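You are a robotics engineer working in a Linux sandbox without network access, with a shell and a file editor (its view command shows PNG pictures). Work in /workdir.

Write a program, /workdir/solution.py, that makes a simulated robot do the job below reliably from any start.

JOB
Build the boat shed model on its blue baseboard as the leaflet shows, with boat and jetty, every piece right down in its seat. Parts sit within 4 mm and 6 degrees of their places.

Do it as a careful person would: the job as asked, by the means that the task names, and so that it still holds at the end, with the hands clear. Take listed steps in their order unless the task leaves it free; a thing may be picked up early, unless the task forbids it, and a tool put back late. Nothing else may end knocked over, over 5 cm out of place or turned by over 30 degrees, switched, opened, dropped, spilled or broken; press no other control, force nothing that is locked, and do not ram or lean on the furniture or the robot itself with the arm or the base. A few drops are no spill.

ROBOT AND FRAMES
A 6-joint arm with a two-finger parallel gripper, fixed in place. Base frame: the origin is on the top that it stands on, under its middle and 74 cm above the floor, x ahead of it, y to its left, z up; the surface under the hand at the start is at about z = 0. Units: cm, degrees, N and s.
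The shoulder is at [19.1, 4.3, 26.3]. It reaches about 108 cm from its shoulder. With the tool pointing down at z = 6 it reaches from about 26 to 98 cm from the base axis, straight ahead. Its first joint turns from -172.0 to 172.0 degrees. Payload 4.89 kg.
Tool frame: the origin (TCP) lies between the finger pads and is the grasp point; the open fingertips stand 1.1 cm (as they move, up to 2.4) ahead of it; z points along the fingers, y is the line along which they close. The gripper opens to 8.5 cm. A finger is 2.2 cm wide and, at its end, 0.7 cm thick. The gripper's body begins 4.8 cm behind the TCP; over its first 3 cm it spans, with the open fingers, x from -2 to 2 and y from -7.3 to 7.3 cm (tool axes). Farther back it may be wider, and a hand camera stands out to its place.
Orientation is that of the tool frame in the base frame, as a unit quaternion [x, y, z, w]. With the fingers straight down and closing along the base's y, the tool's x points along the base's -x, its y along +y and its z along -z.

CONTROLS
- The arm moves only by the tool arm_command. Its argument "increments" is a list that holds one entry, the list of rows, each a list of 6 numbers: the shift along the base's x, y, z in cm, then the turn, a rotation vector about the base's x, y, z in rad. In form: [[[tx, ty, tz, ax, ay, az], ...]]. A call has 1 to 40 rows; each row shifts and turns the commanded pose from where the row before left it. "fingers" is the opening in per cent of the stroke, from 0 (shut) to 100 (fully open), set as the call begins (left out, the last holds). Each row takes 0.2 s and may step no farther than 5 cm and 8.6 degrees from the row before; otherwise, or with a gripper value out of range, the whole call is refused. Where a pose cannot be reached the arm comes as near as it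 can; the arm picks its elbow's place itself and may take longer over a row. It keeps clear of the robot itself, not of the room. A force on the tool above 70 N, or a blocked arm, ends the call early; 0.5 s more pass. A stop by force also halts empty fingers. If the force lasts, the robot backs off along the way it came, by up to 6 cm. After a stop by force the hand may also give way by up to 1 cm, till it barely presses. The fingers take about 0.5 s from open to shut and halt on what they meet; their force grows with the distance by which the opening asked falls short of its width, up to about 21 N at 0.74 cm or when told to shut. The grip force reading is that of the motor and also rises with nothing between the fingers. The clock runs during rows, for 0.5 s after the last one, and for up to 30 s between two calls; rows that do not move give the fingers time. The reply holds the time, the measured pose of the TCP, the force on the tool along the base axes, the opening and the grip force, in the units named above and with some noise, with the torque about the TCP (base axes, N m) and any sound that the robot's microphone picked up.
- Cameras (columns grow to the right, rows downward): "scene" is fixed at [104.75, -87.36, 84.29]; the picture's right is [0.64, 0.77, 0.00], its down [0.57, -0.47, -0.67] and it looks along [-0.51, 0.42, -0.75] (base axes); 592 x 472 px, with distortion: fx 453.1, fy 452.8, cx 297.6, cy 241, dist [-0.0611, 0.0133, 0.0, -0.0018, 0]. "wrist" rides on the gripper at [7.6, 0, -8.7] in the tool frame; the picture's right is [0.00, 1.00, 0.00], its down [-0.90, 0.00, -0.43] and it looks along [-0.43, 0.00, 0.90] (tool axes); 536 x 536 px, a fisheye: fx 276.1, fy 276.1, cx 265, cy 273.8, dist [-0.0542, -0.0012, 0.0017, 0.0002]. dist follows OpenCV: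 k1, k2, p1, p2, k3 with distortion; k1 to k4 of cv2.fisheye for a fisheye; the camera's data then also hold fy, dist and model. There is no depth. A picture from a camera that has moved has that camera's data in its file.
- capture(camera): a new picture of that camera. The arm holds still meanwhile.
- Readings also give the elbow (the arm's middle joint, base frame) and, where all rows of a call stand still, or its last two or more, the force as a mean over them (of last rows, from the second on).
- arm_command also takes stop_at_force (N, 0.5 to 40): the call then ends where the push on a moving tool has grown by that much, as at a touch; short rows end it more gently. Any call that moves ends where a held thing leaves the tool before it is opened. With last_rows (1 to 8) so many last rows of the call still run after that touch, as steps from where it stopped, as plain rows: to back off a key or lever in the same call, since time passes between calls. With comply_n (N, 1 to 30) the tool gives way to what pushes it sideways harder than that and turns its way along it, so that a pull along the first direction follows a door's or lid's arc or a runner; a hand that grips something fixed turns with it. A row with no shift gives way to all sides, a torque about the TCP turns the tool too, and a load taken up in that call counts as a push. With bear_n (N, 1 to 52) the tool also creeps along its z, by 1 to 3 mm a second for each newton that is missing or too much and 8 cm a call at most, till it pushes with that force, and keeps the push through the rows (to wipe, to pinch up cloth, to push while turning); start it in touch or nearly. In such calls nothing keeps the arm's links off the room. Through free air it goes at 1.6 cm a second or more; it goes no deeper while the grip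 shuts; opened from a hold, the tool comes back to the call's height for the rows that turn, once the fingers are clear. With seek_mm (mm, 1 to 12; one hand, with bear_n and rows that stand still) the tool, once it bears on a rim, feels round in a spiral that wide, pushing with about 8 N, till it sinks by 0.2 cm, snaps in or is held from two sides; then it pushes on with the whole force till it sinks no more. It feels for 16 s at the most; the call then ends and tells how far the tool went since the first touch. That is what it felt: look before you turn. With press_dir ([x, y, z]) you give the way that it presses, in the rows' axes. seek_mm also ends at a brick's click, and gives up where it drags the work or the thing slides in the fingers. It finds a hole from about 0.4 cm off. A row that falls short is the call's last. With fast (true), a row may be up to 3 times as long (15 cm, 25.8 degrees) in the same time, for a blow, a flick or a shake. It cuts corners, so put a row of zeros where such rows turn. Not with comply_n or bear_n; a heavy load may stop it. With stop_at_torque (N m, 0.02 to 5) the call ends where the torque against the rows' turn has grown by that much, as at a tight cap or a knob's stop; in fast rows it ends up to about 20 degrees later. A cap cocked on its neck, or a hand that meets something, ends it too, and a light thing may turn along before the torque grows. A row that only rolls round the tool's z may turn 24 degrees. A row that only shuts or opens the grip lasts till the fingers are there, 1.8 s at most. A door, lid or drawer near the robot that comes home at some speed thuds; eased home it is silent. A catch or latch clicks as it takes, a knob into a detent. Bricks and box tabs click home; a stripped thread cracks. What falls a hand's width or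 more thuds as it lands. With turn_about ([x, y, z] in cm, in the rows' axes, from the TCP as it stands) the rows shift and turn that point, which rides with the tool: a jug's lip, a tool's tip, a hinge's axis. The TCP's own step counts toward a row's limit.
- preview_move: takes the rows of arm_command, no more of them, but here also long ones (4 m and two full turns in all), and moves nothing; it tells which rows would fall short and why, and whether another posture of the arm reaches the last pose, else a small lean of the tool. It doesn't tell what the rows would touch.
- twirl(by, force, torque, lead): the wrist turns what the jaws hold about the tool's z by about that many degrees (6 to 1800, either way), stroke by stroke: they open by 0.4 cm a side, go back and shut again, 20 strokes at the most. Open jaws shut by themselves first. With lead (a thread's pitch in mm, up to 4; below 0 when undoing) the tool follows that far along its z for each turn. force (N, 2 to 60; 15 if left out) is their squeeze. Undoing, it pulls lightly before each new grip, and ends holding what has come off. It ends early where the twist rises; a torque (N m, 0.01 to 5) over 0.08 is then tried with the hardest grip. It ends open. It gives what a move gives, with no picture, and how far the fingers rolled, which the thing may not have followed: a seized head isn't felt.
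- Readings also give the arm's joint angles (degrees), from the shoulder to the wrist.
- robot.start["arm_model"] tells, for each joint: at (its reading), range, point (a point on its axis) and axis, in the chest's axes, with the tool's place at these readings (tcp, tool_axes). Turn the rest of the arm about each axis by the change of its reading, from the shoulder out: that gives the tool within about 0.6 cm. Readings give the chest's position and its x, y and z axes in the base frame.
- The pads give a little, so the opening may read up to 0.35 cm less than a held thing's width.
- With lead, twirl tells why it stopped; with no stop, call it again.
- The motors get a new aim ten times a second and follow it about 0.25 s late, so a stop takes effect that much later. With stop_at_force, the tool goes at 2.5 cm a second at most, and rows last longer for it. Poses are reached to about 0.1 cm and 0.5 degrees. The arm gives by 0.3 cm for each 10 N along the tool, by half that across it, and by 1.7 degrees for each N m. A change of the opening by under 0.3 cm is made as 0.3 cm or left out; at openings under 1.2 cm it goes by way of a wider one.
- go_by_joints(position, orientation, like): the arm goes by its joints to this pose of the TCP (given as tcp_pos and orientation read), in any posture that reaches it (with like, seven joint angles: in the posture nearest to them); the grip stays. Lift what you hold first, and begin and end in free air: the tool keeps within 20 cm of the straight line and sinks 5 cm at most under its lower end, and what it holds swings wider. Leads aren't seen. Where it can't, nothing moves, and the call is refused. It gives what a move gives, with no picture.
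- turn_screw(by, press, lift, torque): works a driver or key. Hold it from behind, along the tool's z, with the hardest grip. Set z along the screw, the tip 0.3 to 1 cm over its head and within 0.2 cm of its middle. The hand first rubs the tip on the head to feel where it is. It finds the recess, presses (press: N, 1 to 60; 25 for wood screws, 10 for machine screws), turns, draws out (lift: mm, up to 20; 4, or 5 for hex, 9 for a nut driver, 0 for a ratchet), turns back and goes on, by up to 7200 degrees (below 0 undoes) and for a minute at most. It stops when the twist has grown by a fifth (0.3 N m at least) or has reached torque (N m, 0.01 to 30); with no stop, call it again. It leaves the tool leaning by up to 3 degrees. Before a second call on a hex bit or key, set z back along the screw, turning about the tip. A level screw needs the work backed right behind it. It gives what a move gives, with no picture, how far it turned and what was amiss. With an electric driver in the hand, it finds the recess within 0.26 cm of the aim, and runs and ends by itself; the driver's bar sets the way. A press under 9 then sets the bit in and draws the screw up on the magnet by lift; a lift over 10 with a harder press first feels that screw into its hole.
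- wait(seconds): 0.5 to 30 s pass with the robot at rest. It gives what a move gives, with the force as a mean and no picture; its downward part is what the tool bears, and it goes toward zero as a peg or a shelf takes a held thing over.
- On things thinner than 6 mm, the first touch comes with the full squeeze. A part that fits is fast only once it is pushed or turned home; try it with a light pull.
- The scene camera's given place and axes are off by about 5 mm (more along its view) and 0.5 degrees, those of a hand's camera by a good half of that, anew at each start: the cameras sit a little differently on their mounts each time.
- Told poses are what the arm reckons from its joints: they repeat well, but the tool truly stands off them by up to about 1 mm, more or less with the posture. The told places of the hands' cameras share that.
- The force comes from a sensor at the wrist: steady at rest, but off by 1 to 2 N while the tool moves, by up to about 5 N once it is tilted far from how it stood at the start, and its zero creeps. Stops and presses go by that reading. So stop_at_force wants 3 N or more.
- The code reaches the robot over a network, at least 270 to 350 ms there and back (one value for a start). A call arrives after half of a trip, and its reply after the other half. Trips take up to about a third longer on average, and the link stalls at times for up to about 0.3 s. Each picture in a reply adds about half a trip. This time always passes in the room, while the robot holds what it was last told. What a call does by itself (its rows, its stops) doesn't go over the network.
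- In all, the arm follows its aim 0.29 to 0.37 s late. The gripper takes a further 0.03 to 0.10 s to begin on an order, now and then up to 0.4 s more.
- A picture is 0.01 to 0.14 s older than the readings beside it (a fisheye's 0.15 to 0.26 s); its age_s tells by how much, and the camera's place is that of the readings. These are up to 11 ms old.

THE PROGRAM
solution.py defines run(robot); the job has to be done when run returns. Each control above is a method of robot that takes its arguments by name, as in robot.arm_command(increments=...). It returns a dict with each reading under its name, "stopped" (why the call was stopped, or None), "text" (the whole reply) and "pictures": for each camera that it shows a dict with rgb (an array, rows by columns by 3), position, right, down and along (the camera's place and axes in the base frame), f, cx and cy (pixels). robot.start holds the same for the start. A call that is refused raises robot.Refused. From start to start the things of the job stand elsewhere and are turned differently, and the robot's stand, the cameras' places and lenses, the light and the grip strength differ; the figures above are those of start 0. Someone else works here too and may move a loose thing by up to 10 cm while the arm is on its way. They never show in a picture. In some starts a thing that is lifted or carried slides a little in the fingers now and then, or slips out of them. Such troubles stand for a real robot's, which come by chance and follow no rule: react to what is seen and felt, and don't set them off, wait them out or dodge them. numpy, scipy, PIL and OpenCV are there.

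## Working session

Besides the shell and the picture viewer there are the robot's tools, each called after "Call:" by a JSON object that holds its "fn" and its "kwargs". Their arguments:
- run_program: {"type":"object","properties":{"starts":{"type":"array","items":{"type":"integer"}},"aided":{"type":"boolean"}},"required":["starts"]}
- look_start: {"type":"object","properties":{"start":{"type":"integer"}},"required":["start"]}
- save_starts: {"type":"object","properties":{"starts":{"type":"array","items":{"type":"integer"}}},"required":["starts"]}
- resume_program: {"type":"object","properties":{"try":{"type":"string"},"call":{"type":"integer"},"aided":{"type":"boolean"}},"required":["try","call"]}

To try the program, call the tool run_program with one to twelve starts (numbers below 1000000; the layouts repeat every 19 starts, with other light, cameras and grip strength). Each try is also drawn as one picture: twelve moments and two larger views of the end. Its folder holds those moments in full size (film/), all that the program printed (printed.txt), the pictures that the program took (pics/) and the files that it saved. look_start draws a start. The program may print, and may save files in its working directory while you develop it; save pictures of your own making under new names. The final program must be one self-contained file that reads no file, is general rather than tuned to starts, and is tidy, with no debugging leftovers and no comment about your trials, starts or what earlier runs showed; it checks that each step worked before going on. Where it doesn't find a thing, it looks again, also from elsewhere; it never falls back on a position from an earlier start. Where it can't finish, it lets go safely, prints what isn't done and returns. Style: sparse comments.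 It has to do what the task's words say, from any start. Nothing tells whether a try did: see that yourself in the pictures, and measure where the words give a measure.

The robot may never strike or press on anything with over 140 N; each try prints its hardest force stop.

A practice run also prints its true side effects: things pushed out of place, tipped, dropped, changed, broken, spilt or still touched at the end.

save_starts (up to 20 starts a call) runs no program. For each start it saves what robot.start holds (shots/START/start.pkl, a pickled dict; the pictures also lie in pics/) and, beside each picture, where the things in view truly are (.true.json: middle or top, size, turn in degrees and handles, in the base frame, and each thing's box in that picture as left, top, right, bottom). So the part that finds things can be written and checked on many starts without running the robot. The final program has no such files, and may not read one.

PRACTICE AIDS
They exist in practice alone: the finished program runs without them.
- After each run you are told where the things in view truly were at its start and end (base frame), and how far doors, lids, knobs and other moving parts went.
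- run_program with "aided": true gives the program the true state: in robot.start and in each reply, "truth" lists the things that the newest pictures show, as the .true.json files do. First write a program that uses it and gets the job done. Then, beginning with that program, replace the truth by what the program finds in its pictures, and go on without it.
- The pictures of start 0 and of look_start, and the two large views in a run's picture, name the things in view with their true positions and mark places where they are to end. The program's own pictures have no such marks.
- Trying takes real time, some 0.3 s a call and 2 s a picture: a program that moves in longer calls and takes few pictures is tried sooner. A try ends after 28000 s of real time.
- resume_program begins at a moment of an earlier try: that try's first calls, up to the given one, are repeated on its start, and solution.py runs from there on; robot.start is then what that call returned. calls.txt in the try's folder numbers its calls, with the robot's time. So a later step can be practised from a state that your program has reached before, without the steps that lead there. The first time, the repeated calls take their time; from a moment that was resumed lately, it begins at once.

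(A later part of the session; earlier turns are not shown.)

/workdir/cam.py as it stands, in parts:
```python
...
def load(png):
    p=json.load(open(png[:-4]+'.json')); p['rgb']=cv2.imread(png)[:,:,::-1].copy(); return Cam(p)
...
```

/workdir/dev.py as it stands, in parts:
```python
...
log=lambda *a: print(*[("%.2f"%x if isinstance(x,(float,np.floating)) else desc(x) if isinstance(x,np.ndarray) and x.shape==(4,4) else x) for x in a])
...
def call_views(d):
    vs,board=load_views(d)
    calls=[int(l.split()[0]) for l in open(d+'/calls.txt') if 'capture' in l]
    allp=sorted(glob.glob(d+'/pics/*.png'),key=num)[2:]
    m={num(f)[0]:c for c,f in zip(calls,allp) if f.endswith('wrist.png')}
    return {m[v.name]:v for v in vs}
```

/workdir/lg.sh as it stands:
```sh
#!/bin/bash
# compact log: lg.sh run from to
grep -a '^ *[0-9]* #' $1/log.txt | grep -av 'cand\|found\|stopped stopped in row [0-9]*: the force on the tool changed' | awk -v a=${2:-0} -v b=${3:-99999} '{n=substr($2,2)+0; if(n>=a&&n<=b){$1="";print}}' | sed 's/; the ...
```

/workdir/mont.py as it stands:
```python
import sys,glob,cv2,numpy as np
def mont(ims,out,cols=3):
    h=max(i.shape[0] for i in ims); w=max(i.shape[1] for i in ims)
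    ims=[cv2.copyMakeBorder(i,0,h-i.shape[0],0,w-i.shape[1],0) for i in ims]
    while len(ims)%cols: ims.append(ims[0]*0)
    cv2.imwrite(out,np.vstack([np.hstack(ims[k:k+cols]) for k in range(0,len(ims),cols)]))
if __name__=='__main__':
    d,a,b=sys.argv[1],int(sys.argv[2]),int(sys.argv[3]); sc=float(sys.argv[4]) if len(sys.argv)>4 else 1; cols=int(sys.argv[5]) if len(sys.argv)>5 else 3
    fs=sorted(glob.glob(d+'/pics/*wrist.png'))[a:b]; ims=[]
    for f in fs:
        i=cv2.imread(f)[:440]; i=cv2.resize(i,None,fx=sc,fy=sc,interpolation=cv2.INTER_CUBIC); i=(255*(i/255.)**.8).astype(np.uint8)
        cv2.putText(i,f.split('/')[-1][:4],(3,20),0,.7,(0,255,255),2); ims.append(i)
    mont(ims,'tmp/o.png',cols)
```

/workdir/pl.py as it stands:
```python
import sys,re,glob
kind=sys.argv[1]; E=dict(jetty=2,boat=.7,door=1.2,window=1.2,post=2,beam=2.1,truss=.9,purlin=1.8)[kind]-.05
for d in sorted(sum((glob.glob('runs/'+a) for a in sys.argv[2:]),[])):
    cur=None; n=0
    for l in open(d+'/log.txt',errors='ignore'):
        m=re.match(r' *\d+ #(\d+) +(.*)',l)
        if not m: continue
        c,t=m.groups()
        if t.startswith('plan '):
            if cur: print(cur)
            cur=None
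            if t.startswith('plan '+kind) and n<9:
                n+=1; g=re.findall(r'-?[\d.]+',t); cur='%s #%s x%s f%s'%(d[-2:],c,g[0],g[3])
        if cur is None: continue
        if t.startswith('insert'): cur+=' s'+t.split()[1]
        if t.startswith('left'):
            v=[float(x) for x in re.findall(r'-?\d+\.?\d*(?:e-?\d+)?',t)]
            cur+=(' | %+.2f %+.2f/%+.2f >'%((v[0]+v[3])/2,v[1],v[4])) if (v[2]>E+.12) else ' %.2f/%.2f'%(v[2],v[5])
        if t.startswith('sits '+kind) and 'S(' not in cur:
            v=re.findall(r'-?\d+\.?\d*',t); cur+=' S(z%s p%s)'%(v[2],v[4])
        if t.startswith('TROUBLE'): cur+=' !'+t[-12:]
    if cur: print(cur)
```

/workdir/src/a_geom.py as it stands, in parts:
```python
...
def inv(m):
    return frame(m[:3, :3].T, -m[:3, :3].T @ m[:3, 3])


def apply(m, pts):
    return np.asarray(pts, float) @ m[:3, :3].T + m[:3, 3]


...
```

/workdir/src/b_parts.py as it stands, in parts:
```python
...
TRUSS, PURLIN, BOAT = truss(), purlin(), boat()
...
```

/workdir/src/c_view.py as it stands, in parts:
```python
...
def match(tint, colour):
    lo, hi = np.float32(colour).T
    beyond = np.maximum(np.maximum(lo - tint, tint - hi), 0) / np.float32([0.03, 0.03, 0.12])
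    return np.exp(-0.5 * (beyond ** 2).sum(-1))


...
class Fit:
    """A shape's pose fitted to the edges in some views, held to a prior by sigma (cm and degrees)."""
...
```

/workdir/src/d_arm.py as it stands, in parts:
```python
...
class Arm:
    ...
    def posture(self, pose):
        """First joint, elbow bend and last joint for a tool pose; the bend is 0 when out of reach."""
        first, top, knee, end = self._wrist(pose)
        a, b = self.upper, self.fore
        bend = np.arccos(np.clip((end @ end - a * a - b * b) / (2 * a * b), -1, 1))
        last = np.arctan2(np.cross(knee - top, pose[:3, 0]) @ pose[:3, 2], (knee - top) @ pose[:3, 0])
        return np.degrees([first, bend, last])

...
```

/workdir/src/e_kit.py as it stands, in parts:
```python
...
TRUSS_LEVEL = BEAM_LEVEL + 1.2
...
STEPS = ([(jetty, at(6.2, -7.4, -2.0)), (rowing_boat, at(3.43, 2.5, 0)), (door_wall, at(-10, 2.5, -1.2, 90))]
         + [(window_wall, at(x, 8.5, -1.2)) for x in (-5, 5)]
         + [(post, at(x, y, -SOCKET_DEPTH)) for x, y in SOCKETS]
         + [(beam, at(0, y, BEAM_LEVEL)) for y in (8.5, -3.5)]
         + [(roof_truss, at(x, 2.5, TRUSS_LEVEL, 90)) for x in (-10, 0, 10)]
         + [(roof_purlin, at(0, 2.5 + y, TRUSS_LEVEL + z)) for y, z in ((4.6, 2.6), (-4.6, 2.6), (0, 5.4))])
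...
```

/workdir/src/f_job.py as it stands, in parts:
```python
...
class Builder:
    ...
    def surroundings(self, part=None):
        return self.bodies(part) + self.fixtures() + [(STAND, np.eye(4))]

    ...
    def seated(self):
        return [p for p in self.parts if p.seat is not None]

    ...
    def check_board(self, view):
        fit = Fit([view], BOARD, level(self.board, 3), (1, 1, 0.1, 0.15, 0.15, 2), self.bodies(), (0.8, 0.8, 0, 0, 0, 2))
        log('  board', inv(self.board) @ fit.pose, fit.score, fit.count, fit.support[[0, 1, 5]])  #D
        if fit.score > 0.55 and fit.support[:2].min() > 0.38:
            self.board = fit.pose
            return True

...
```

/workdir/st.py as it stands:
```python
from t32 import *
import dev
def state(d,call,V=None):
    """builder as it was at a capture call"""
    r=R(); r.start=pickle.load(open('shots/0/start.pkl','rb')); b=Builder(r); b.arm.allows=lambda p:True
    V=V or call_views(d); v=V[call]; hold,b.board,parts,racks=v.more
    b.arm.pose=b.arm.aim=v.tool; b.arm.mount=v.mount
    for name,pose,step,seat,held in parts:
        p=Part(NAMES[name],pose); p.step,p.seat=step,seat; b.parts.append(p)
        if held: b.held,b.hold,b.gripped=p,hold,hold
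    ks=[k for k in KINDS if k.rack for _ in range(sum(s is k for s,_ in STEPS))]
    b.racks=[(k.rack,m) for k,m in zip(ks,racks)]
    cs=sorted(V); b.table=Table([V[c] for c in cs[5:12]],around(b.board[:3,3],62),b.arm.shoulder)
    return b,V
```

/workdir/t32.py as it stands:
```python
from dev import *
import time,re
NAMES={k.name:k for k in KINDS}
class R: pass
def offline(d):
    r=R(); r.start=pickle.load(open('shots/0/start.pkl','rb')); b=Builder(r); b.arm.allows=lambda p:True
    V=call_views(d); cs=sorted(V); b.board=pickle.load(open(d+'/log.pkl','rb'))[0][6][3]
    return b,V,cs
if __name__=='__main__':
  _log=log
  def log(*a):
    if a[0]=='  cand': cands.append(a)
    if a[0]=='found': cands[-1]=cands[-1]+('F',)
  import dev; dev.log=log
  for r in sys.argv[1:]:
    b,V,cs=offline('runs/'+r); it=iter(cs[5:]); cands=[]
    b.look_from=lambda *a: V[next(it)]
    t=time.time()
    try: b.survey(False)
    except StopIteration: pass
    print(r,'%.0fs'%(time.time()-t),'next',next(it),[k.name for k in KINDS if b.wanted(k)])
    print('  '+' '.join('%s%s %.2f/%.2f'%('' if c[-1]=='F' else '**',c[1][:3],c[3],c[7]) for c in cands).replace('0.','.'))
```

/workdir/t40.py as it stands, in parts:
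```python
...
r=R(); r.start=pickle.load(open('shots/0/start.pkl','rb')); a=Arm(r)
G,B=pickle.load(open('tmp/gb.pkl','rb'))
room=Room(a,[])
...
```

View /workdir/tmp/a.png

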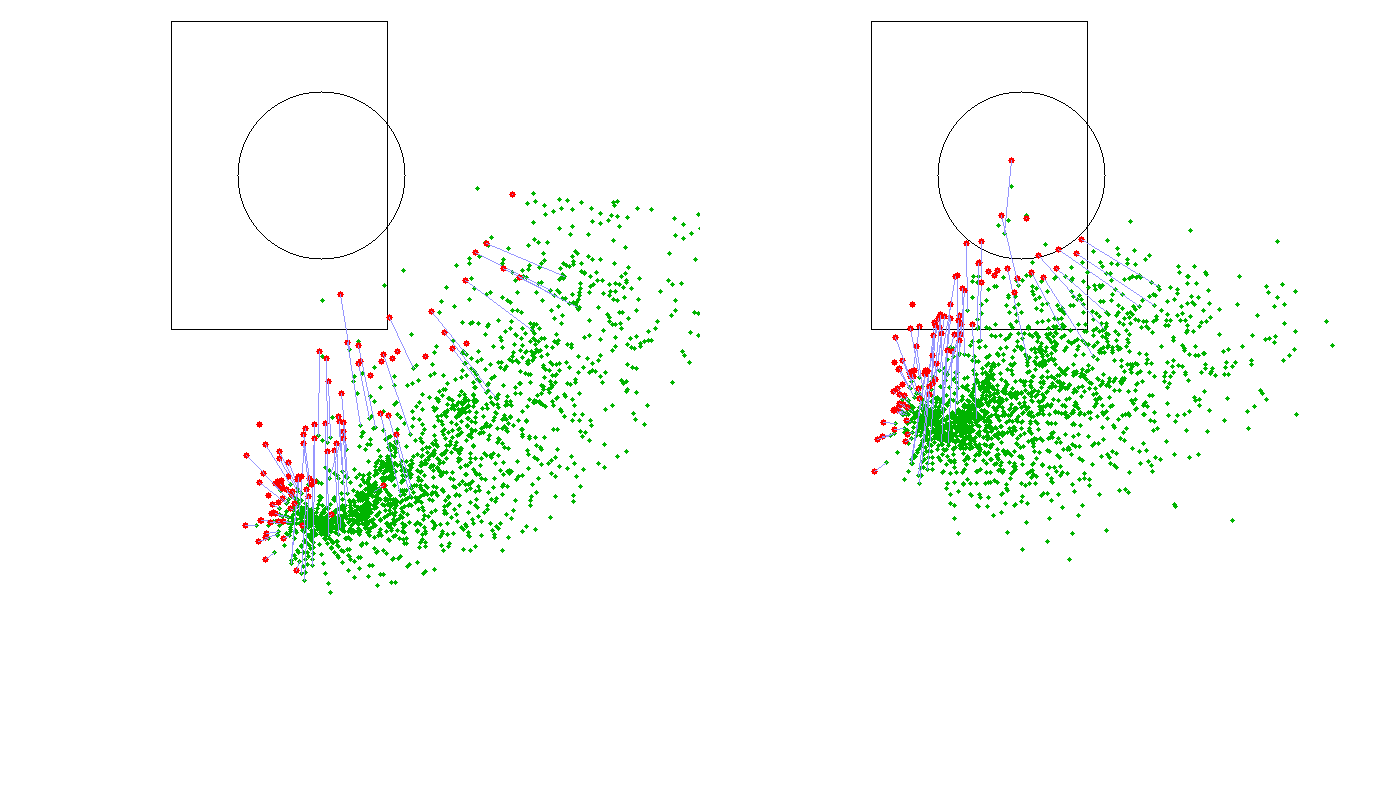

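View /workdir/start0/pics/000_scene.png

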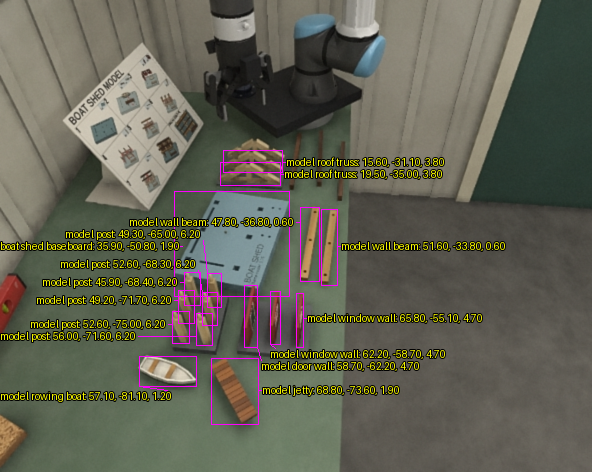

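```bash
cd /workdir && cat > t41.py <<'E'
from t32 import *
r=R(); r.start=pickle.load(open('shots/0/start.pkl','rb')); a=Arm(r)
G,B=pickle.load(open('tmp/gb.pkl','rb'))
im=np.full((800,1000,3),255,np.uint8)
def ft(p):
    f,e,l=a.posture(p); return f,e
f=lambda q:(int((q[0]+150)*6),int((175-q[1])*8))
for p in G: cv2.circle(im,f(ft(p)),2,(0,180,0),-1)
for b in B:
    if 'body' in b[0]:
        cv2.circle(im,f(ft(b[1])),3,(0,0,255),-1)
for x in range(-150,20,10): cv2.putText(im,str(x),(f((x,0))[0],790),0,.4,(0,0,0)); cv2.line(im,f((x,175)),f((x,80)),(220,220,220))
for y in range(80,175,10): cv2.putText(im,str(y),(0,f((0,y))[1]),0,.4,(0,0,0)); cv2.line(im,f((-150,y)),f((20,y)),(220,220,220))
cv2.imwrite('tmp/a.png',im)
E
python3 t41.py; grep -a -h "preview" runs/017_*/log.txt | sed 's/row [0-9, ]*(/(/' | cut -c1-120 | awk '{$1="";print}' | head -50
```

```text
 #430 preview would fall short: (row 5: the arm would meet the robot's body; short by 4.1 cm and 0.0 degrees; no cle
 #470 preview would fall short: (row 3: the arm would meet the robot's body; short by 0.7 cm and 0.0 degrees; no cle
 #495 preview would fall short: (row 4: the arm would meet the robot's body; short by 2.2 cm and 0.0 degrees; no cle
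 #521 preview would fall short: (row 7: the arm would meet the robot's body; short by 3.0 cm and 0.0 degrees; no cle
 #522 preview would fall short: (row 4: the arm would meet the robot's body; short by 2.8 cm and 0.0 degrees; no cle
 #436 preview would fall short: (row 4: the arm would meet the robot's body; short by 3.9 cm and 0.0 degrees; no cle
 #465 preview would fall short: (row 7: the arm would meet the robot's body; short by 3.8 cm and 0.0 degrees; no cle
 #466 preview would fall short: (row 4: the arm would meet the robot's body; short by 4.1 cm and 0.0 degrees; no cle
 #452 preview would fall short: (row 4: the arm would meet the robot's body; short by 0.5 cm and 0.0 degrees; no cle
 #453 preview would fall short: (row 4: the arm would meet the robot's body; short by 0.5 cm and 0.0 degrees; no cle
 #506 preview would fall short: (row 7: the arm would meet the robot's body; short by 3.4 cm and 0.0 degrees; anothe
 #507 preview would fall short: (row 4: the arm would meet the robot's body; short by 3.9 cm and 0.0 degrees; no cle
 #508 preview would fall short: (row 4: the arm would meet the robot's body; short by 3.4 cm and 0.0 degrees; no cle
 #489 preview would fall short: (row 34: joint 6 at its end (1 is at the shoulder); short by 0.5 cm and 3.0 degrees;
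 #490 preview would fall short: (row 36: joint 6 at its end (1 is at the shoulder); short by 0.6 cm and 3.0 degrees;
 #491 preview would fall short: (row 29: joint 6 at its end (1 is at the shoulder); short by 0.1 cm and 3.0 degrees;
 #492 preview would fall short: (row 36: joint 6 at its end (1 is at the shoulder); short by 0.6 cm and 3.0 degrees;
 #493 preview would fall short: (row 29: joint 6 at its end (1 is at the shoulder); short by 0.1 cm and 3.0 degrees;
 #509 preview would fall short: (row 15: joint 6 at its end (1 is at the shoulder); short by 0.3 cm and 5.0 degrees;
 #510 preview would fall short: (row 17: joint 6 at its end (1 is at the shoulder); short by 0.6 cm and 5.0 degrees;
 #511 preview would fall short: (row 34: joint 6 at its end (1 is at the shoulder); short by 0.1 cm and 3.0 degrees;
 #512 preview would fall short: (row 17: joint 6 at its end (1 is at the shoulder); short by 0.8 cm and 6.0 degrees;
 #513 preview would fall short: (row 34: joint 6 at its end (1 is at the shoulder); short by 0.1 cm and 3.0 degrees;
 #530 preview would fall short: (row 15: joint 6 at its end (1 is at the shoulder); short by 0.3 cm and 5.0 degrees;
 #531 preview would fall short: (row 17: joint 6 at its end (1 is at the shoulder); short by 0.6 cm and 5.0 degrees;
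 #532 preview would fall short: (row 34: joint 6 at its end (1 is at the shoulder); short by 0.1 cm and 3.0 degrees;
 #533 preview would fall short: (row 17: joint 6 at its end (1 is at the shoulder); short by 0.8 cm and 6.0 degrees;
 #534 preview would fall short: (row 34: joint 6 at its end (1 is at the shoulder); short by 0.2 cm and 4.0 degrees;
 #551 preview would fall short: (row 15: joint 6 at its end (1 is at the shoulder); short by 0.2 cm and 4.0 degrees;
 #552 preview would fall short: (row 17: joint 6 at its end (1 is at the shoulder); short by 0.6 cm and 5.0 degrees;
 #553 preview would fall short: (row 34: joint 6 at its end (1 is at the shoulder); short by 0.1 cm and 3.0 degrees;
 #554 preview would fall short: (row 17: joint 6 at its end (1 is at the shoulder); short by 0.6 cm and 5.0 degrees;
 #555 preview would fall short: (row 34: joint 6 at its end (1 is at the shoulder); short by 0.1 cm and 3.0 degrees;
 #572 preview would fall short: (row 15: joint 6 at its end (1 is at the shoulder); short by 0.1 cm and 3.0 degrees;
 #573 preview would fall short: (row 17: joint 6 at its end (1 is at the shoulder); short by 0.5 cm and 4.0 degrees;
 #574 preview would fall short: (row 34: joint 6 at its end (1 is at the shoulder); short by 0.1 cm and 3.0 degrees;
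 #575 preview would fall short: (row 17: joint 6 at its end (1 is at the shoulder); short by 0.5 cm and 4.0 degrees;
 #576 preview would fall short: (row 34: joint 6 at its end (1 is at the shoulder); short by 0.1 cm and 3.0 degrees;
 #593 preview would fall short: (row 15: joint 6 at its end (1 is at the shoulder); short by 0.3 cm and 4.0 degrees;
 #594 preview would fall short: (row 17: joint 6 at its end (1 is at the shoulder); short by 0.6 cm and 5.0 degrees;
 #595 preview would fall short: (row 34: joint 6 at its end (1 is at the shoulder); short by 0.1 cm and 3.0 degrees;
 #596 preview would fall short: (row 17: joint 6 at its end (1 is at the shoulder); short by 0.6 cm and 5.0 degrees;
 #597 preview would fall short: (row 34: joint 6 at its end (1 is at the shoulder); short by 0.2 cm and 3.0 degrees;
 #614 preview would fall short: (row 15: joint 6 at its end (1 is at the shoulder); short by 0.2 cm and 4.0 degrees;
 #615 preview would fall short: (row 17: joint 6 at its end (1 is at the shoulder); short by 0.6 cm and 5.0 degrees;
 #616 preview would fall short: (row 34: joint 6 at its end (1 is at the shoulder); short by 0.1 cm and 3.0 degrees;
 #617 preview would fall short: (row 17: joint 6 at its end (1 is at the shoulder); short by 0.7 cm and 6.0 degrees;
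 #618 preview would fall short: (row 34: joint 6 at its end (1 is at the shoulder); short by 0.1 cm and 3.0 degrees;
 #635 preview would fall short: (row 15: joint 6 at its end (1 is at the shoulder); short by 0.2 cm and 4.0 degrees;
 #636 preview would fall short: (row 17: joint 6 at its end (1 is at the shoulder); short by 0.6 cm and 5.0 degrees;
```

View /workdir/tmp/a.png

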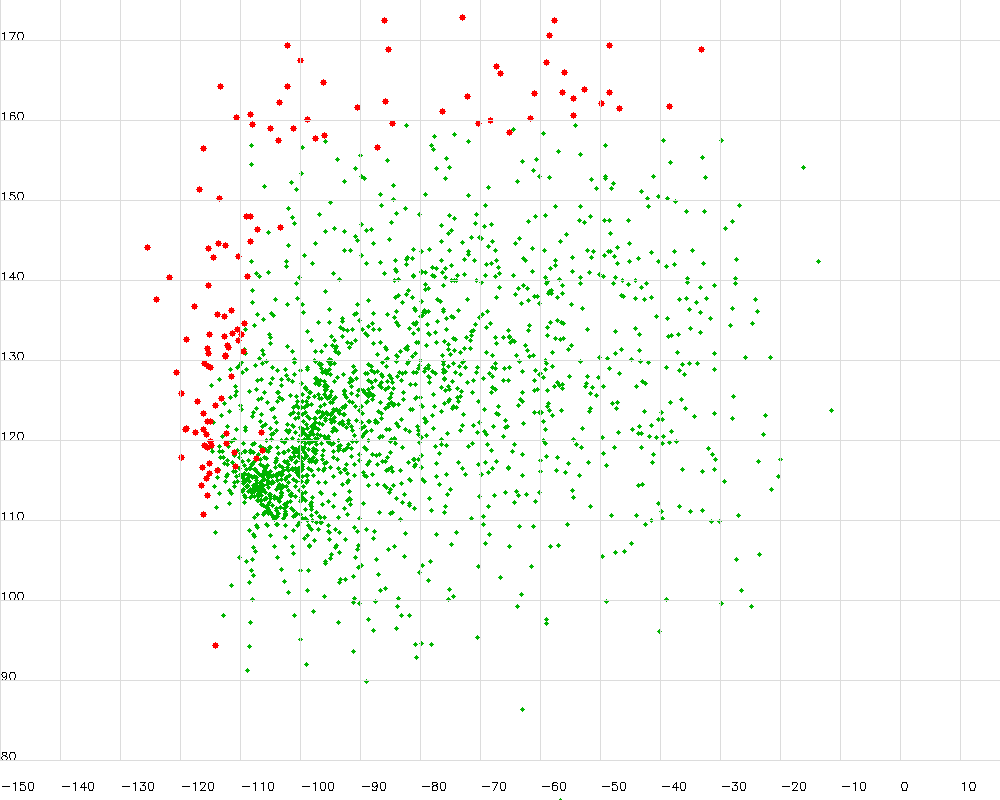

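```bash
cd /workdir && ls runs | tail -20; cat runs/019*/printed.txt | head -50; python3 pl.py purlin '017*' | cut -c1-230
```

```text
015_start29
015_start31
015_start35
016_start40
016_start41
017_start42
017_start43
017_start44
017_start45
017_start46
017_start47
017_start48
017_start49
017_start50
017_start51
017_start52
017_start53
018_start42
019_start42
020_start46
 [-0.03 -0.06] [-0.01 -0.07]
step 16
x +0.36 y -0.11/-0.13 -> 0.57  [-0.01 -0.07] [-0.   -0.08] pitch 0.1
x +0.31 y -0.14/-0.13 -> 0.55  [-0.02 -0.06] [ 0.   -0.08] pitch 0.1
x +0.18 y -0.18/-0.14 -> 0.56  [-0.03 -0.09] [-0.01 -0.09] pitch 0.3
x +0.01 y -0.15/-0.16 -> 0.02  [-0.04 -0.06] [-0.01 -0.08] pitch 0.1
x -0.17 y -0.14/-0.11 -> 0.10  [-0.03 -0.08] [-0.02 -0.09] pitch 0.1
x -0.28 y -0.17/-0.16 -> 0.54  [-0.03 -0.08] [-0.03 -0.09] pitch 0.1
x -0.31 y -0.11/-0.11 -> 0.56  [-0.03 -0.07] [-0.02 -0.08] pitch 0.1
step 18
x +0.01 y -0.32/-0.30 -> 0.96  [-0.04 -0.07] [-0.03 -0.08] pitch 0.1
x -0.01 y -0.20/-0.17 -> 1.02  [-0.04 -0.06] [-0.03 -0.07] pitch 0.1
x +0.03 y -0.19/-0.16 -> 0.97  [-0.05 -0.07] [-0.03 -0.07] pitch 0.1
x -0.00 y -0.08/-0.06 -> 0.05  [-0.06 -0.06] [-0.04 -0.07] pitch 0.1
x +0.02 y -0.01/-0.00 -> 0.95  [-0.06 -0.06] [-0.04 -0.07] pitch 0.1
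x -0.01 y +0.05/+0.07 -> 0.96  [-0.05 -0.06] [-0.03 -0.07] pitch 0.1
x +0.02 y +0.13/+0.15 -> 0.97  [-0.05 -0.06] [-0.03 -0.07] pitch 0.1
x -0.02 y +0.24/+0.25 -> 0.97  [-0.04 -0.06] [-0.03 -0.07] pitch 0.1
x -0.00 y +0.31/+0.33 -> 0.96  [-0.06 -0.06] [-0.04 -0.08] pitch 0.1
x +0.05 y +0.20/+0.22 -> 0.95  [-0.03 -0.06] [-0.03 -0.06] pitch 0.1
x -0.02 y +0.12/+0.13 -> 0.88  [-0.03 -0.06] [-0.03 -0.06] pitch 0.1
x -0.00 y +0.08/+0.08 -> 0.93  [-0.05 -0.06] [-0.04 -0.07] pitch 0.1
x +0.03 y -0.01/+0.01 -> 0.93  [-0.05 -0.06] [-0.04 -0.06] pitch 0.1
x +0.02 y -0.10/-0.07 -> 0.07  [-0.06 -0.06] [-0.05 -0.06] pitch 0.1
x +0.02 y -0.15/-0.13 -> -0.01  [-0.06 -0.06] [-0.05 -0.06] pitch 0.1
x -0.01 y -0.25/-0.23 -> 0.96  [-0.03 -0.06] [-0.03 -0.07] pitch 0.1
step 17
x -0.01 y -0.12/-0.13 -> 0.62  [-0.05 -0.05] [-0.04 -0.07] pitch 0.1
x -0.02 y -0.06/-0.04 -> 0.10  [-0.05 -0.06] [-0.04 -0.07] pitch 0.1
x -0.01 y +0.01/+0.02 -> 0.06  [-0.03 -0.02] [-0.02 -0.05] pitch 0.1
x +0.01 y +0.07/+0.09 -> 0.07  [-0.04  0.04] [-0.02  0.02] pitch 0.1
x +0.00 y +0.18/+0.19 -> 0.10  [-0.05  0.04] [-0.02  0.03] pitch 0.1
x -0.02 y +0.32/+0.33 -> 1.56  [-0.04  0.03] [-0.02  0.02] pitch 0.1
x +0.00 y +0.43/+0.44 -> 1.51  [-0.06  0.02] [-0.03  0.01] pitch 0.1
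x +0.01 y +0.47/+0.47 -> 1.65  [-0.04  0.02] [-0.01  0.01] pitch 0.1
42 #431 x-2.6 f180 s16 | -0.03 -0.01/-0.05 > 0.42/0.43 0.27/0.30 | -0.00 -0.02/-0.02 > 0.42/0.42 0.28/0.29 | -0.15 +0.02/+0.00 > -0.02/-0.03 -0.22/-0.20 S(z-0.31 p0.1)
42 #471 x-2.6 f180 s17 | -0.03 +0.01/+0.00 > 0.10/0.11 0.09/0.10 S(z-0.00 p0.0)
42 #496 x-5.5 f0 s18 | +0.04 -0.01/-0.02 > 0.03/0.03 -0.00/-0.01 S(z0.01 p0.1)
43 #466 x-7 f180 s16 | +0.05 -0.04/+0.04 > 0.13/0.29 -0.06/0.24 S(z-0.00 p-0.2)
43 #496 x-2.6 f180 s17 | +0.05 +0.01/+0.00 > 0.04/0.08 0.11/0.13 S(z-0.00 p0.0)
43 #523 x-7 f180 s18 | +0.01 +0.03/+0.01 > 0.04/-0.01 0.01/-0.05 S(z-0.01 p0.3) ! in its seat
43 #588 x0. f-2.5
43 #603 x2.6 f0
43 #621 x2.6 f0
43 #639 x2.6 f0
43 #657 x2.6 f0
43 #675 x2.6 f0
44 #407 x-2.6 f180 s16 !for the hand s16 | -0.04 -0.01/+0.03 > 0.09/0.26 -0.06/0.10 S(z-0.22 p-0.2)
44 #437 x-2.6 f180 s17 | -0.03 +0.06/-0.01 > 0.08/0.07 0.05/0.01 S(z-0.00 p0.0)
44 #467 x-4 f180 s18 | +0.02 +0.00/-0.00 > -0.07/-0.08 0.06/0.04 S(z0.04 p0.4)
45 #454 x-4 f180 s16 | +0.04 -0.01/+0.03 > 0.02/-0.01 -0.14/-0.14 S(z-0.01 p0.0)
45 #479 x2.6 f0 s17 | +0.03 -0.03/+0.01 > 0.12/0.12 0.15/0.12 S(z0.03 p-0.5)
45 #509 x-2.6 f180 s18 | +0.01 -0.02/-0.00 > 0.07/0.08 0.08/0.10 S(z-0.00 p-0.3)
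46 #464 x-2.6 f180 s16 | +0.00 -0.03/+0.05 > -0.11/0.04 -0.21/-0.00 S(z-0.10 p-0.3) !nnot take it !nnot take it !nnot take it !nnot take it !nnot take it !nnot take it !nnot take it !nnot take it !nnot take it !nnot take it !nnot 
47 #436 x-5.5 f180 s16 | -0.01 +0.01/+0.01 > 0.13/0.37 -0.12/0.14 S(z-0.01 p-2.0) ! in its seat
47 #499 x-2.6 f180 s16 | +0.03 -0.02/+0.03 > 0.04/-0.04 -0.14/-0.23 S(z-0.01 p-0.0)
47 #524 x-4 f180 s17 | +0.02 +0.06/-0.03 > 0.15/0.12 0.11/0.06 S(z0.09 p0.3)
47 #555 x-2.6 f180 s18 | -0.00 +0.03/-0.04 > 0.06/0.02 0.16/0.11 S(z-0.08 p0.4)
48 #469 x-4 f180 s16 | +0.03 +0.03/+0.03 > 0.42/0.30 0.27/0.17 | -0.03 +0.01/+0.01 > 0.13/0.27 -0.18/-0.05 S(z-0.01 p-0.0)
48 #505 x-2.6 f180 s17 | +0.04 +0.02/+0.04 > 0.10/0.12 0.11/0.12 S(z0.05 p0.3)
48 #530 x2.6 f0 !where it was
48 #553 x-2.6 f180 s18 | +0.03 +0.01/-0.04 > 0.74/0.67 1.00/0.14 | +0.01 +0.04/+0.03 > 0.12/0.13 0.02/0.02 S(z0.02 p0.0)
49 #478 x-2.6 f180 s16 | -0.02 +0.03/+0.00 > 0.03/0.11 -0.12/0.01 S(z-0.01 p-0.1)
49 #502 x-2.6 f180 s17 | +0.01 -0.01/+0.01 > 0.11/0.09 0.10/0.09 S(z0.02 p-0.1)
49 #525 x-2.6 f180 s18 | +0.04 -0.00/+0.01 > 0.21/0.19 0.11/0.07 S(z0.01 p-0.0)
51 #548 x-2.6 f180 s16 | -0.01 +0.03/+0.01 > 0.13/0.31 -0.05/0.15 S(z-0.20 p-0.2)
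51 #575 x-4 f180 s17 | +0.03 +0.04/+0.02 > -0.06/-0.09 -0.03/-0.05 S(z0.03 p-0.1)
51 #601 x2.6 f0 s18 | -0.01 -0.01/+0.01 > 0.07/0.07 0.14/0.12 S(z0.03 p-0.3) ! in its seat
51 #662 x0. f2.5
51 #677 x-2.6 f180
51 #695 x-2.6 f180 !where it was
51 #715 x0. f-2.5 !where it was
51 #735 x0. f2.5 !where it was
51 #755 x0. f-2.5
52 #470 x2.6 f0 s16 | -0.02 +0.06/-0.03 > -0.03/0.03 -0.12/-0.07 S(z-0.01 p0.0)
52 #498 x-5.5 f180 s17 | -0.05 -0.01/-0.04 > 0.11/0.22 0.14/0.26 | +0.00 +0.01/-0.01 > 0.04/0.19 0.12/0.24 S(z0.01 p-0.2)
52 #533 x-2.6 f180 s18 | +0.02 -0.01/-0.03 > 1.00/1.10 1.00/1.10 | -0.01 +0.00/-0.05 > 1.02/1.13 0.39/0.68 | -0.15 +0.06/-0.03 > 0.10/0.16 0.07/0.12 S(z-0.25 p-0.1) ! in its seat
52 #668 x0. f-2.5 !where it was !for the hand !for the hand !for the hand !for the hand !for the hand !for the hand !for the hand !for the hand !for the hand
53 #467 x2.6 f0 s16 | -0.01 +0.02/+0.02 > 0.32/0.15 0.04/-0.10 S(z-0.01 p0.0)
53 #495 x-5.5 f180 s17 | -0.01 -0.02/+0.02 > -0.04/-0.00 0.04/0.12 S(z-0.01 p0.0)
53 #520 x-2.6 f180 s18 | -0.00 -0.02/+0.01 > 0.28/0.41 0.24/0.35 | +0.02 +0.04/+0.04 > 0.27/0.30 0.29/0.37 | -0.11 +0.03/+0.04 > 0.25/0.32 0.30/0.38 | +0.16 -0.00/-0.01 > 0.39/0.30 0.56/0.50 | -0.01 -0.15/-0.12 > 0.91/0.79 0.90/0.
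53 #619 x2.6 f0 s16 | +0.01 -0.02/-0.00 > 0.13/0.16 -0.12/-0.09 S(z-0.21 p-0.3)
53 #640 x-2.6 f180 s18 | +0.01 +0.02/-0.02 > -0.01/-0.04 -0.02/-0.02 S(z-0.00 p0.0)
```

```bash
cd /workdir && cat > t42.py <<'E'
from st import *
import multiprocessing as mp
def one(d):
    V=call_views(d); out=[]
    L=[(int(m.group(1)),m.group(2)) for m in (re.match(r' *\d+ #(\d+) +(.*)',l) for l in open(d+'/log.txt',errors='ignore')) if m]
    step=None; lefts=[]
    for c,t in L:
        if t.startswith('insert'): step=int(t.split()[1])
        if t.startswith('left') and step>=16:
            v=[float(x) for x in re.findall(r'-?\d+\.?\d*(?:e-?\d+)?',t)]
            if v[2]>1.87:
                k=max(q for q in V if q<=c); b,_=state(d,k,V); view=V[k]; s=''
                b.check_board(view)
                for q in sorted([p for p in b.seated() if p.kind is roof_truss],key=lambda p:p.step):
                    f=Fit([view],TRUSS,b.board@q.seat,(.1,.1,.01,.5,.01,.6),b.surroundings(q))
                    P=(STEPS[step][1][1,3]-2.5,0,STEPS[step][1][2,3]-TRUSS_LEVEL+.6)
                    n=apply(inv(b.board)@f.pose,P)-apply(q.seat,P); s+=' (%+.2f %+.2f n%3d %.2f)'%(*n[:2],f.count,f.score)
                out.append('%s #%d s%d aim %+.2f %+.2f/%+.2f %s ->'%(d[-2:],c,step,(v[0]+v[3])/2,v[1],v[4],s))
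            elif out: out[-1]+=' %.2f/%.2f'%(v[2],v[5])
    return out
import dev; dev.log=lambda *a:None
for o in mp.Pool(6).map(one,sorted(glob.glob('runs/017_*'))): print('\n'.join(o))
E
nproc; python3 t42.py
```

```text
2
Still running in the background as job /tmp/bash_jobs.1000/89b602b62ffb (pid 7000).
```

```bash
cd /workdir && kill -- -$(cat /tmp/bash_jobs.1000/89b602b62ffb/pid); sed -i 's/^def state(d,call,V=None):/def state(d,call,V=None,table=True):/; s/^    cs=sorted(V); b.table=Table/    cs=sorted(V)\n    if table: b.table=Table/' st.py && sed -i 's/state(d,k,V)/state(d,k,V,False)/; s/^for o in mp.*/for d in sorted(glob.glob("runs\/017_*")): print("\\n".join(one(d)),flush=True)/' t42.py && export OMP_NUM_THREADS=1 OPENBLAS_NUM_THREADS=1 && time python3 t42.py
```

```text
42 #450 s16 aim -0.03 -0.01/-0.05  (-0.04 -0.02 n 17 0.77) (-0.03 -0.07 n257 0.91) (-0.00 -0.07 n196 0.96) -> 0.42/0.43 0.27/0.30
42 #456 s16 aim -0.00 -0.02/-0.02  (-0.02 +0.04 n 18 0.89) (-0.02 -0.06 n260 0.91) (-0.01 -0.06 n194 1.00) -> 0.42/0.42 0.28/0.29
42 #464 s16 aim -0.15 +0.02/+0.00  (-0.01 +0.02 n 16 0.83) (-0.04 -0.07 n260 0.93) (-0.02 -0.06 n194 0.99) -> -0.02/-0.03 -0.22/-0.20
42 #489 s17 aim -0.03 +0.01/+0.00  (-0.04 -0.05 n 13 0.99) (-0.10 -0.05 n195 0.88) (-0.05 -0.05 n162 0.99) -> 0.10/0.11 0.09/0.10
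42 #515 s18 aim +0.04 -0.01/-0.02  (-0.11 -0.01 n149 0.94) (-0.08 -0.04 n275 0.81) (-0.02 -0.04 n223 0.92) -> 0.03/0.03 -0.00/-0.01
43 #489 s16 aim +0.05 -0.04/+0.04  (-0.06 +0.03 n 10 0.99) (-0.02 -0.05 n 98 0.90) (-0.04 +0.01 n374 0.93) -> 0.13/0.29 -0.06/0.24
43 #515 s17 aim +0.05 +0.01/+0.00  (-0.11 -0.05 n 24 0.80) (-0.02 +0.01 n199 0.79) (+0.00 -0.01 n164 0.96) -> 0.04/0.08 0.11/0.13
43 #544 s18 aim +0.01 +0.03/+0.01  (-0.17 -0.01 n 16 0.94) (-0.03 +0.01 n 87 0.97) (-0.04 +0.00 n276 0.88) -> 0.04/-0.01 0.01/-0.05
44 #429 s16 aim -0.04 -0.01/+0.03  (-0.00 +0.01 n 15 0.74) (+0.03 -0.03 n256 0.93) (+0.01 -0.06 n194 0.99) -> 0.09/0.26 -0.06/0.10
44 #459 s17 aim -0.03 +0.06/-0.01  (-0.01 -0.06 n 19 1.00) (-0.07 -0.01 n197 0.83) (-0.04 -0.07 n161 1.00) -> 0.08/0.07 0.05/0.01
44 #484 s18 aim +0.02 +0.00/-0.00  (-0.07 +0.02 n 13 0.87) (-0.03 +0.01 n162 0.93) (-0.02 -0.01 n273 0.86) -> -0.07/-0.08 0.06/0.04
45 #473 s16 aim +0.04 -0.01/+0.03  (-0.05 +0.00 n 17 0.83) (+0.02 -0.01 n197 0.89) (-0.00 +0.00 n375 0.84) -> 0.02/-0.01 -0.14/-0.14
45 #500 s17 aim +0.03 -0.03/+0.01  (-0.04 -0.05 n 17 0.86) (-0.00 +0.01 n192 0.90) (+0.02 +0.01 n160 0.98) -> 0.12/0.12 0.15/0.12
45 #527 s18 aim +0.01 -0.02/-0.00  (-0.10 +0.01 n 22 1.00) (-0.04 -0.00 n230 0.90) (-0.00 -0.01 n266 0.91) -> 0.07/0.08 0.08/0.10
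46 #483 s16 aim +0.00 -0.03/+0.05  (-0.05 +0.04 n 13 0.94) (+0.04 -0.04 n252 0.93) (+0.02 -0.01 n194 0.99) -> -0.11/0.04 -0.21/-0.00
47 #454 s16 aim -0.01 +0.01/+0.01  (+0.01 -0.00 n  7 0.98) (+0.04 -0.04 n132 0.86) (-0.01 -0.01 n374 0.92) -> 0.13/0.37 -0.12/0.14
47 #516 s16 aim +0.03 -0.02/+0.03  (-0.04 +0.04 n  9 0.74) (-0.03 +0.04 n261 0.94) (-0.03 +0.02 n374 0.94) -> 0.04/-0.04 -0.14/-0.23
47 #548 s17 aim +0.02 +0.06/-0.03  (-0.03 -0.00 n  8 0.89) (+0.01 +0.04 n134 0.91) (-0.01 +0.02 n320 0.92) -> 0.15/0.12 0.11/0.06
47 #573 s18 aim -0.00 +0.03/-0.04  (-0.14 +0.00 n  5 1.00) (-0.05 +0.04 n214 0.94) (-0.03 +0.04 n160 1.00) -> 0.06/0.02 0.16/0.11
48 #489 s16 aim +0.03 +0.03/+0.03  (+0.04 +0.09 n 11 1.00) (+0.00 +0.04 n199 0.91) (-0.03 -0.04 n375 0.86) -> 0.42/0.30 0.27/0.17
48 #498 s16 aim -0.03 +0.01/+0.01  (-0.00 +0.09 n 15 0.94) (+0.02 +0.04 n202 0.89) (+0.00 -0.04 n373 0.84) -> 0.13/0.27 -0.18/-0.05
48 #524 s17 aim +0.04 +0.02/+0.04  (-0.02 -0.03 n 22 0.89) (-0.05 +0.03 n199 0.83) (-0.02 -0.03 n162 0.99) -> 0.10/0.12 0.11/0.12
48 #572 s18 aim +0.03 +0.01/-0.04  (-0.09 +0.01 n 22 1.00) (-0.08 +0.03 n232 0.88) (-0.01 -0.02 n270 0.86) -> 0.74/0.67 1.00/0.14
48 #578 s18 aim +0.01 +0.04/+0.03  (-0.06 +0.04 n 25 1.00) (-0.07 +0.05 n243 0.89) (-0.02 -0.01 n266 0.88) -> 0.12/0.13 0.02/0.02
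49 #496 s16 aim -0.02 +0.03/+0.00  (-0.07 +0.02 n 30 0.90) (+0.01 +0.04 n263 0.90) (-0.02 +0.01 n198 1.00) -> 0.03/0.11 -0.12/0.01
49 #519 s17 aim +0.01 -0.01/+0.01  (-0.04 -0.01 n 18 0.87) (+0.01 +0.06 n203 0.89) (-0.06 +0.03 n160 1.00) -> 0.11/0.09 0.10/0.09
49 #545 s18 aim +0.04 -0.00/+0.01  (-0.20 -0.00 n 29 0.89) (-0.06 +0.04 n210 0.95) (-0.07 +0.03 n154 1.00) -> 0.21/0.19 0.11/0.07

51 #566 s16 aim -0.01 +0.03/+0.01  (+0.03 -0.01 n 16 0.86) (+0.06 -0.00 n266 0.94) (+0.03 +0.06 n381 0.94) -> 0.13/0.31 -0.05/0.15
51 #594 s17 aim +0.03 +0.04/+0.02  (-0.05 -0.07 n 10 1.00) (-0.04 -0.02 n173 0.87) (-0.03 -0.03 n322 0.84) -> -0.06/-0.09 -0.03/-0.05
51 #618 s18 aim -0.01 -0.01/+0.01  (-0.15 -0.00 n  9 1.00) (-0.02 +0.01 n218 0.90) (-0.01 +0.01 n276 0.98) -> 0.07/0.07 0.14/0.12
52 #490 s16 aim -0.02 +0.06/-0.03  (-0.03 +0.02 n 17 0.92) (-0.00 +0.04 n257 0.91) (+0.01 +0.02 n198 1.00) -> -0.03/0.03 -0.12/-0.07
52 #521 s17 aim -0.05 -0.01/-0.04  (-0.01 -0.03 n 12 1.00) (+0.03 +0.04 n 80 0.90) (+0.04 -0.02 n324 0.87) -> 0.11/0.22 0.14/0.26
52 #527 s17 aim +0.00 +0.01/-0.01  (+0.01 -0.08 n 17 0.90) (+0.03 +0.03 n 78 0.95) (+0.04 -0.03 n325 0.89) -> 0.04/0.19 0.12/0.24
52 #551 s18 aim +0.02 -0.01/-0.03  (-0.12 +0.02 n 13 0.82) (-0.04 +0.03 n209 0.93) (-0.00 -0.00 n160 1.00) -> 1.00/1.10 1.00/1.10
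52 #558 s18 aim -0.01 +0.00/-0.05  (-0.08 +0.06 n 12 0.96) (-0.04 +0.04 n211 0.93) (+0.01 -0.00 n154 1.00) -> 1.02/1.13 0.39/0.68
52 #566 s18 aim -0.15 +0.06/-0.03  (-0.15 +0.01 n 13 0.94) (-0.07 +0.01 n213 0.93) (-0.02 +0.00 n160 0.94) -> 0.10/0.16 0.07/0.12
53 #486 s16 aim -0.01 +0.02/+0.02  (-0.04 -0.00 n 15 0.92) (-0.03 +0.01 n255 0.92) (-0.03 -0.06 n196 0.98) -> 0.32/0.15 0.04/-0.10
53 #514 s17 aim -0.01 -0.02/+0.02  (+0.00 +0.00 n  7 1.00) (+0.03 +0.06 n 68 0.83) (-0.03 -0.01 n321 0.91) -> -0.04/-0.00 0.04/0.12
53 #538 s18 aim -0.00 -0.02/+0.01  (-0.08 -0.05 n 15 1.00) (-0.05 +0.04 n211 0.94) (-0.05 +0.03 n154 1.00) -> 0.28/0.41 0.24/0.35
53 #544 s18 aim +0.02 +0.04/+0.04  (-0.13 -0.04 n 17 0.97) (-0.07 +0.04 n211 0.94) (-0.07 +0.03 n156 0.99) -> 0.27/0.30 0.29/0.37
53 #550 s18 aim -0.11 +0.03/+0.04  (-0.12 -0.05 n 15 0.93) (-0.06 +0.04 n212 0.91) (-0.09 +0.02 n158 0.99) -> 0.25/0.32 0.30/0.38
53 #556 s18 aim +0.16 -0.00/-0.01  (-0.15 -0.03 n 17 0.87) (-0.07 +0.04 n211 0.93) (-0.08 +0.03 n156 0.99) -> 0.39/0.30 0.56/0.50
53 #562 s18 aim -0.01 -0.15/-0.12  (-0.11 +0.03 n 14 0.94) (-0.04 +0.06 n205 0.90) (-0.07 +0.04 n156 0.99) -> 0.91/0.79 0.90/0.79
53 #568 s18 aim -0.01 +0.10/+0.12  (-0.15 -0.04 n 28 0.81) (-0.10 +0.05 n211 0.92) (-0.10 +0.04 n158 0.98) -> 0.33/0.53 0.28/0.45
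53 #634 s16 aim +0.01 -0.02/-0.00  (-0.06 +0.05 n 16 0.84) (-0.07 -0.02 n195 0.91) (-0.07 -0.04 n164 0.98) -> 0.13/0.16 -0.12/-0.09
53 #657 s18 aim +0.01 +0.02/-0.02  (-0.09 -0.01 n 17 0.85) (-0.06 +0.01 n210 0.94) (-0.06 +0.02 n156 1.00) -> -0.01/-0.04 -0.02/-0.02
real	0m33.836s
user	0m29.334s
sys	0m2.189s
```

```bash
cd /workdir && grep -a "found purlin" runs/017_start46/log.txt | head -8; ./lg.sh runs/017_start46 455 520 170 | grep -v 'left\|board\|hold\|truth' | head -40; for s in 42 43 44 45 47 48 49 50 51 52 53; do echo == $s; cat runs/017_start$s/printed.txt | cut -c1-80 | head -8; done
```

```text
  92 #38 found purlin [28.08 -13.43 0.07 | yaw 134.0 tilt 0.0 0.0] 0.89
  92 #38 found purlin [26.53 -16.05 0.11 | yaw 135.1 tilt 0.0 0.0] 0.81
  92 #38 found purlin [22.41 -20.17 0.07 | yaw 132.0 tilt -0.1 0.0] 0.88
1137 #508 found purlin [26.52 -16.03 0.10 | yaw 135.0 tilt 0.2 0.3] 0.95
1186 #529 found purlin [26.54 -16.03 0.12 | yaw 135.0 tilt 0.1 0.2] 0.94
1226 #550 found purlin [26.52 -16.03 0.10 | yaw -45.0 tilt 0.1 0.2] 0.94
1269 #571 found purlin [26.53 -16.04 0.10 | yaw 135.0 tilt -0.0 0.0] 0.94
1310 #592 found purlin [26.52 -16.03 0.09 | yaw 135.0 tilt -0.0 0.1] 0.94
 #463 sits truss [-0.02 -0.02 0.03 | yaw 0.2 tilt -0.0 -0.0] 1.00 226 0.06
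 #464 plan purlin ((-2.6, 0, 0.35), 180, 0, 0.0, 0.0) 2.50 True
 #467 refit purlin [0.03 -0.02 0.01 | yaw 0.1 tilt -0.0 0.0] 0.98 212 [1. 0.97 1. 0.97 1. 0.98]
 #470 refit purlin [0.01 0.03 -0.01 | yaw -0.0 tilt -0.0 0.0] 0.95 195 [0.8 0.99 0.83 0.99 0.82 0.98]
 #473 gripped 1.18 [ 0. -0.3 1.5] [-0.06 0.04 -0.02 | yaw -0.4 tilt 0.4 -0.1]
 #474 insert 16 0.00
 #488 sits purlin [0.04 -0.04 -0.10 | yaw -0.2 tilt -0.3 -0.0] 0.96 185 0.16
 #489 preview would fall short: row 34 (row 34: joint 6 at its end (1 is at the shoulder); short by 0.5 cm and 3.0 degrees; another posture of the arm reaches the last po
 #490 preview would fall short: row 36 (row 36: joint 6 at its end (1 is at the shoulder); short by 0.6 cm and 3.0 degrees; another posture of the arm reaches the last po
 #491 preview would fall short: row 29 (row 29: joint 6 at its end (1 is at the shoulder); short by 0.1 cm and 3.0 degrees; another posture of the arm reaches the last po
 #492 preview would fall short: row 36 (row 36: joint 6 at its end (1 is at the shoulder); short by 0.6 cm and 3.0 degrees; another posture of the arm reaches the last po
 #493 preview would fall short: row 29 (row 29: joint 6 at its end (1 is at the shoulder); short by 0.1 cm and 3.0 degrees; another posture of the arm reaches the last po
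 #496 refit purlin [-0.06 -0.09 0.00 | yaw 0.1 tilt -0.0 0.0] 0.83 331 [0.95 0.8 0.97 0.81 0.98 0.74]
 #496 TROUBLE the purlin lies where the hand cannot take it
 #509 preview would fall short: row 15 (row 15: joint 6 at its end (1 is at the shoulder); short by 0.3 cm and 5.0 degrees; another posture of the arm reaches the last po
 #510 preview would fall short: row 17 (row 17: joint 6 at its end (1 is at the shoulder); short by 0.6 cm and 5.0 degrees; another posture of the arm reaches the last po
 #511 preview would fall short: row 34 (row 34: joint 6 at its end (1 is at the shoulder); short by 0.1 cm and 3.0 degrees; another posture of the arm reaches the last po
 #512 preview would fall short: row 17 (row 17: joint 6 at its end (1 is at the shoulder); short by 0.8 cm and 6.0 degrees; another posture of the arm reaches the last po
 #513 preview would fall short: row 34 (row 34: joint 6 at its end (1 is at the shoulder); short by 0.1 cm and 3.0 degrees; another posture of the arm reaches the last po
 #517 refit purlin [-0.08 -0.06 0.01 | yaw 0.3 tilt -0.0 0.0] 0.86 331 [0.95 0.83 0.98 0.83 0.98 0.79]
 #517 TROUBLE the purlin lies where the hand cannot take it
== 42
The boat shed is built.
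== 43
#83 the boat was drawn nearer
#561 the purlin is not down in its seat
#829 the purlin slipped out of the fingers
#1102 the purlin slipped out of the fingers
#1321 the purlin slipped out of the fingers
#1444 the purlin is not where it was
#1645 the purlin is not where it was
#1662 the purlin is not where it was
== 44
#417 there is no clear way for the hand
The boat shed is built.
== 45
#83 the boat was drawn nearer
The boat shed is built.
== 47
#472 the purlin is not down in its seat
The boat shed is built.
== 48
#536 the purlin is not where it was
The boat shed is built.
== 49
#42 the jetty is not where it was
#102 the boat slipped out of the fingers
The boat shed is built.
== 50
#123 the door wall slipped out of the fingers
#454 the truss slipped out of the fingers
#483 there is no clear way for the hand
#511 there is no clear way for the hand
#539 there is no clear way for the hand
#567 there is no clear way for the hand
#595 there is no clear way for the hand
#623 there is no clear way for the hand
== 51
#67 the boat was drawn nearer
#88 the boat was drawn nearer
#108 the boat was drawn nearer
#128 the boat was drawn nearer
#149 the boat was drawn nearer
#173 the boat was drawn nearer
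#635 the purlin is not down in its seat
#701 the purlin is not where it was
== 52
#162 the window wall slipped out of the fingers
#583 the purlin is not down in its seat
#671 the purlin is not where it was
#687 there is no clear way for the hand
#702 there is no clear way for the hand
#717 there is no clear way for the hand
#732 there is no clear way for the hand
#747 there is no clear way for the hand
== 53
#572 the purlin would not go into its seat
#592 the purlin is not down in its seat
The boat shed is built.
```

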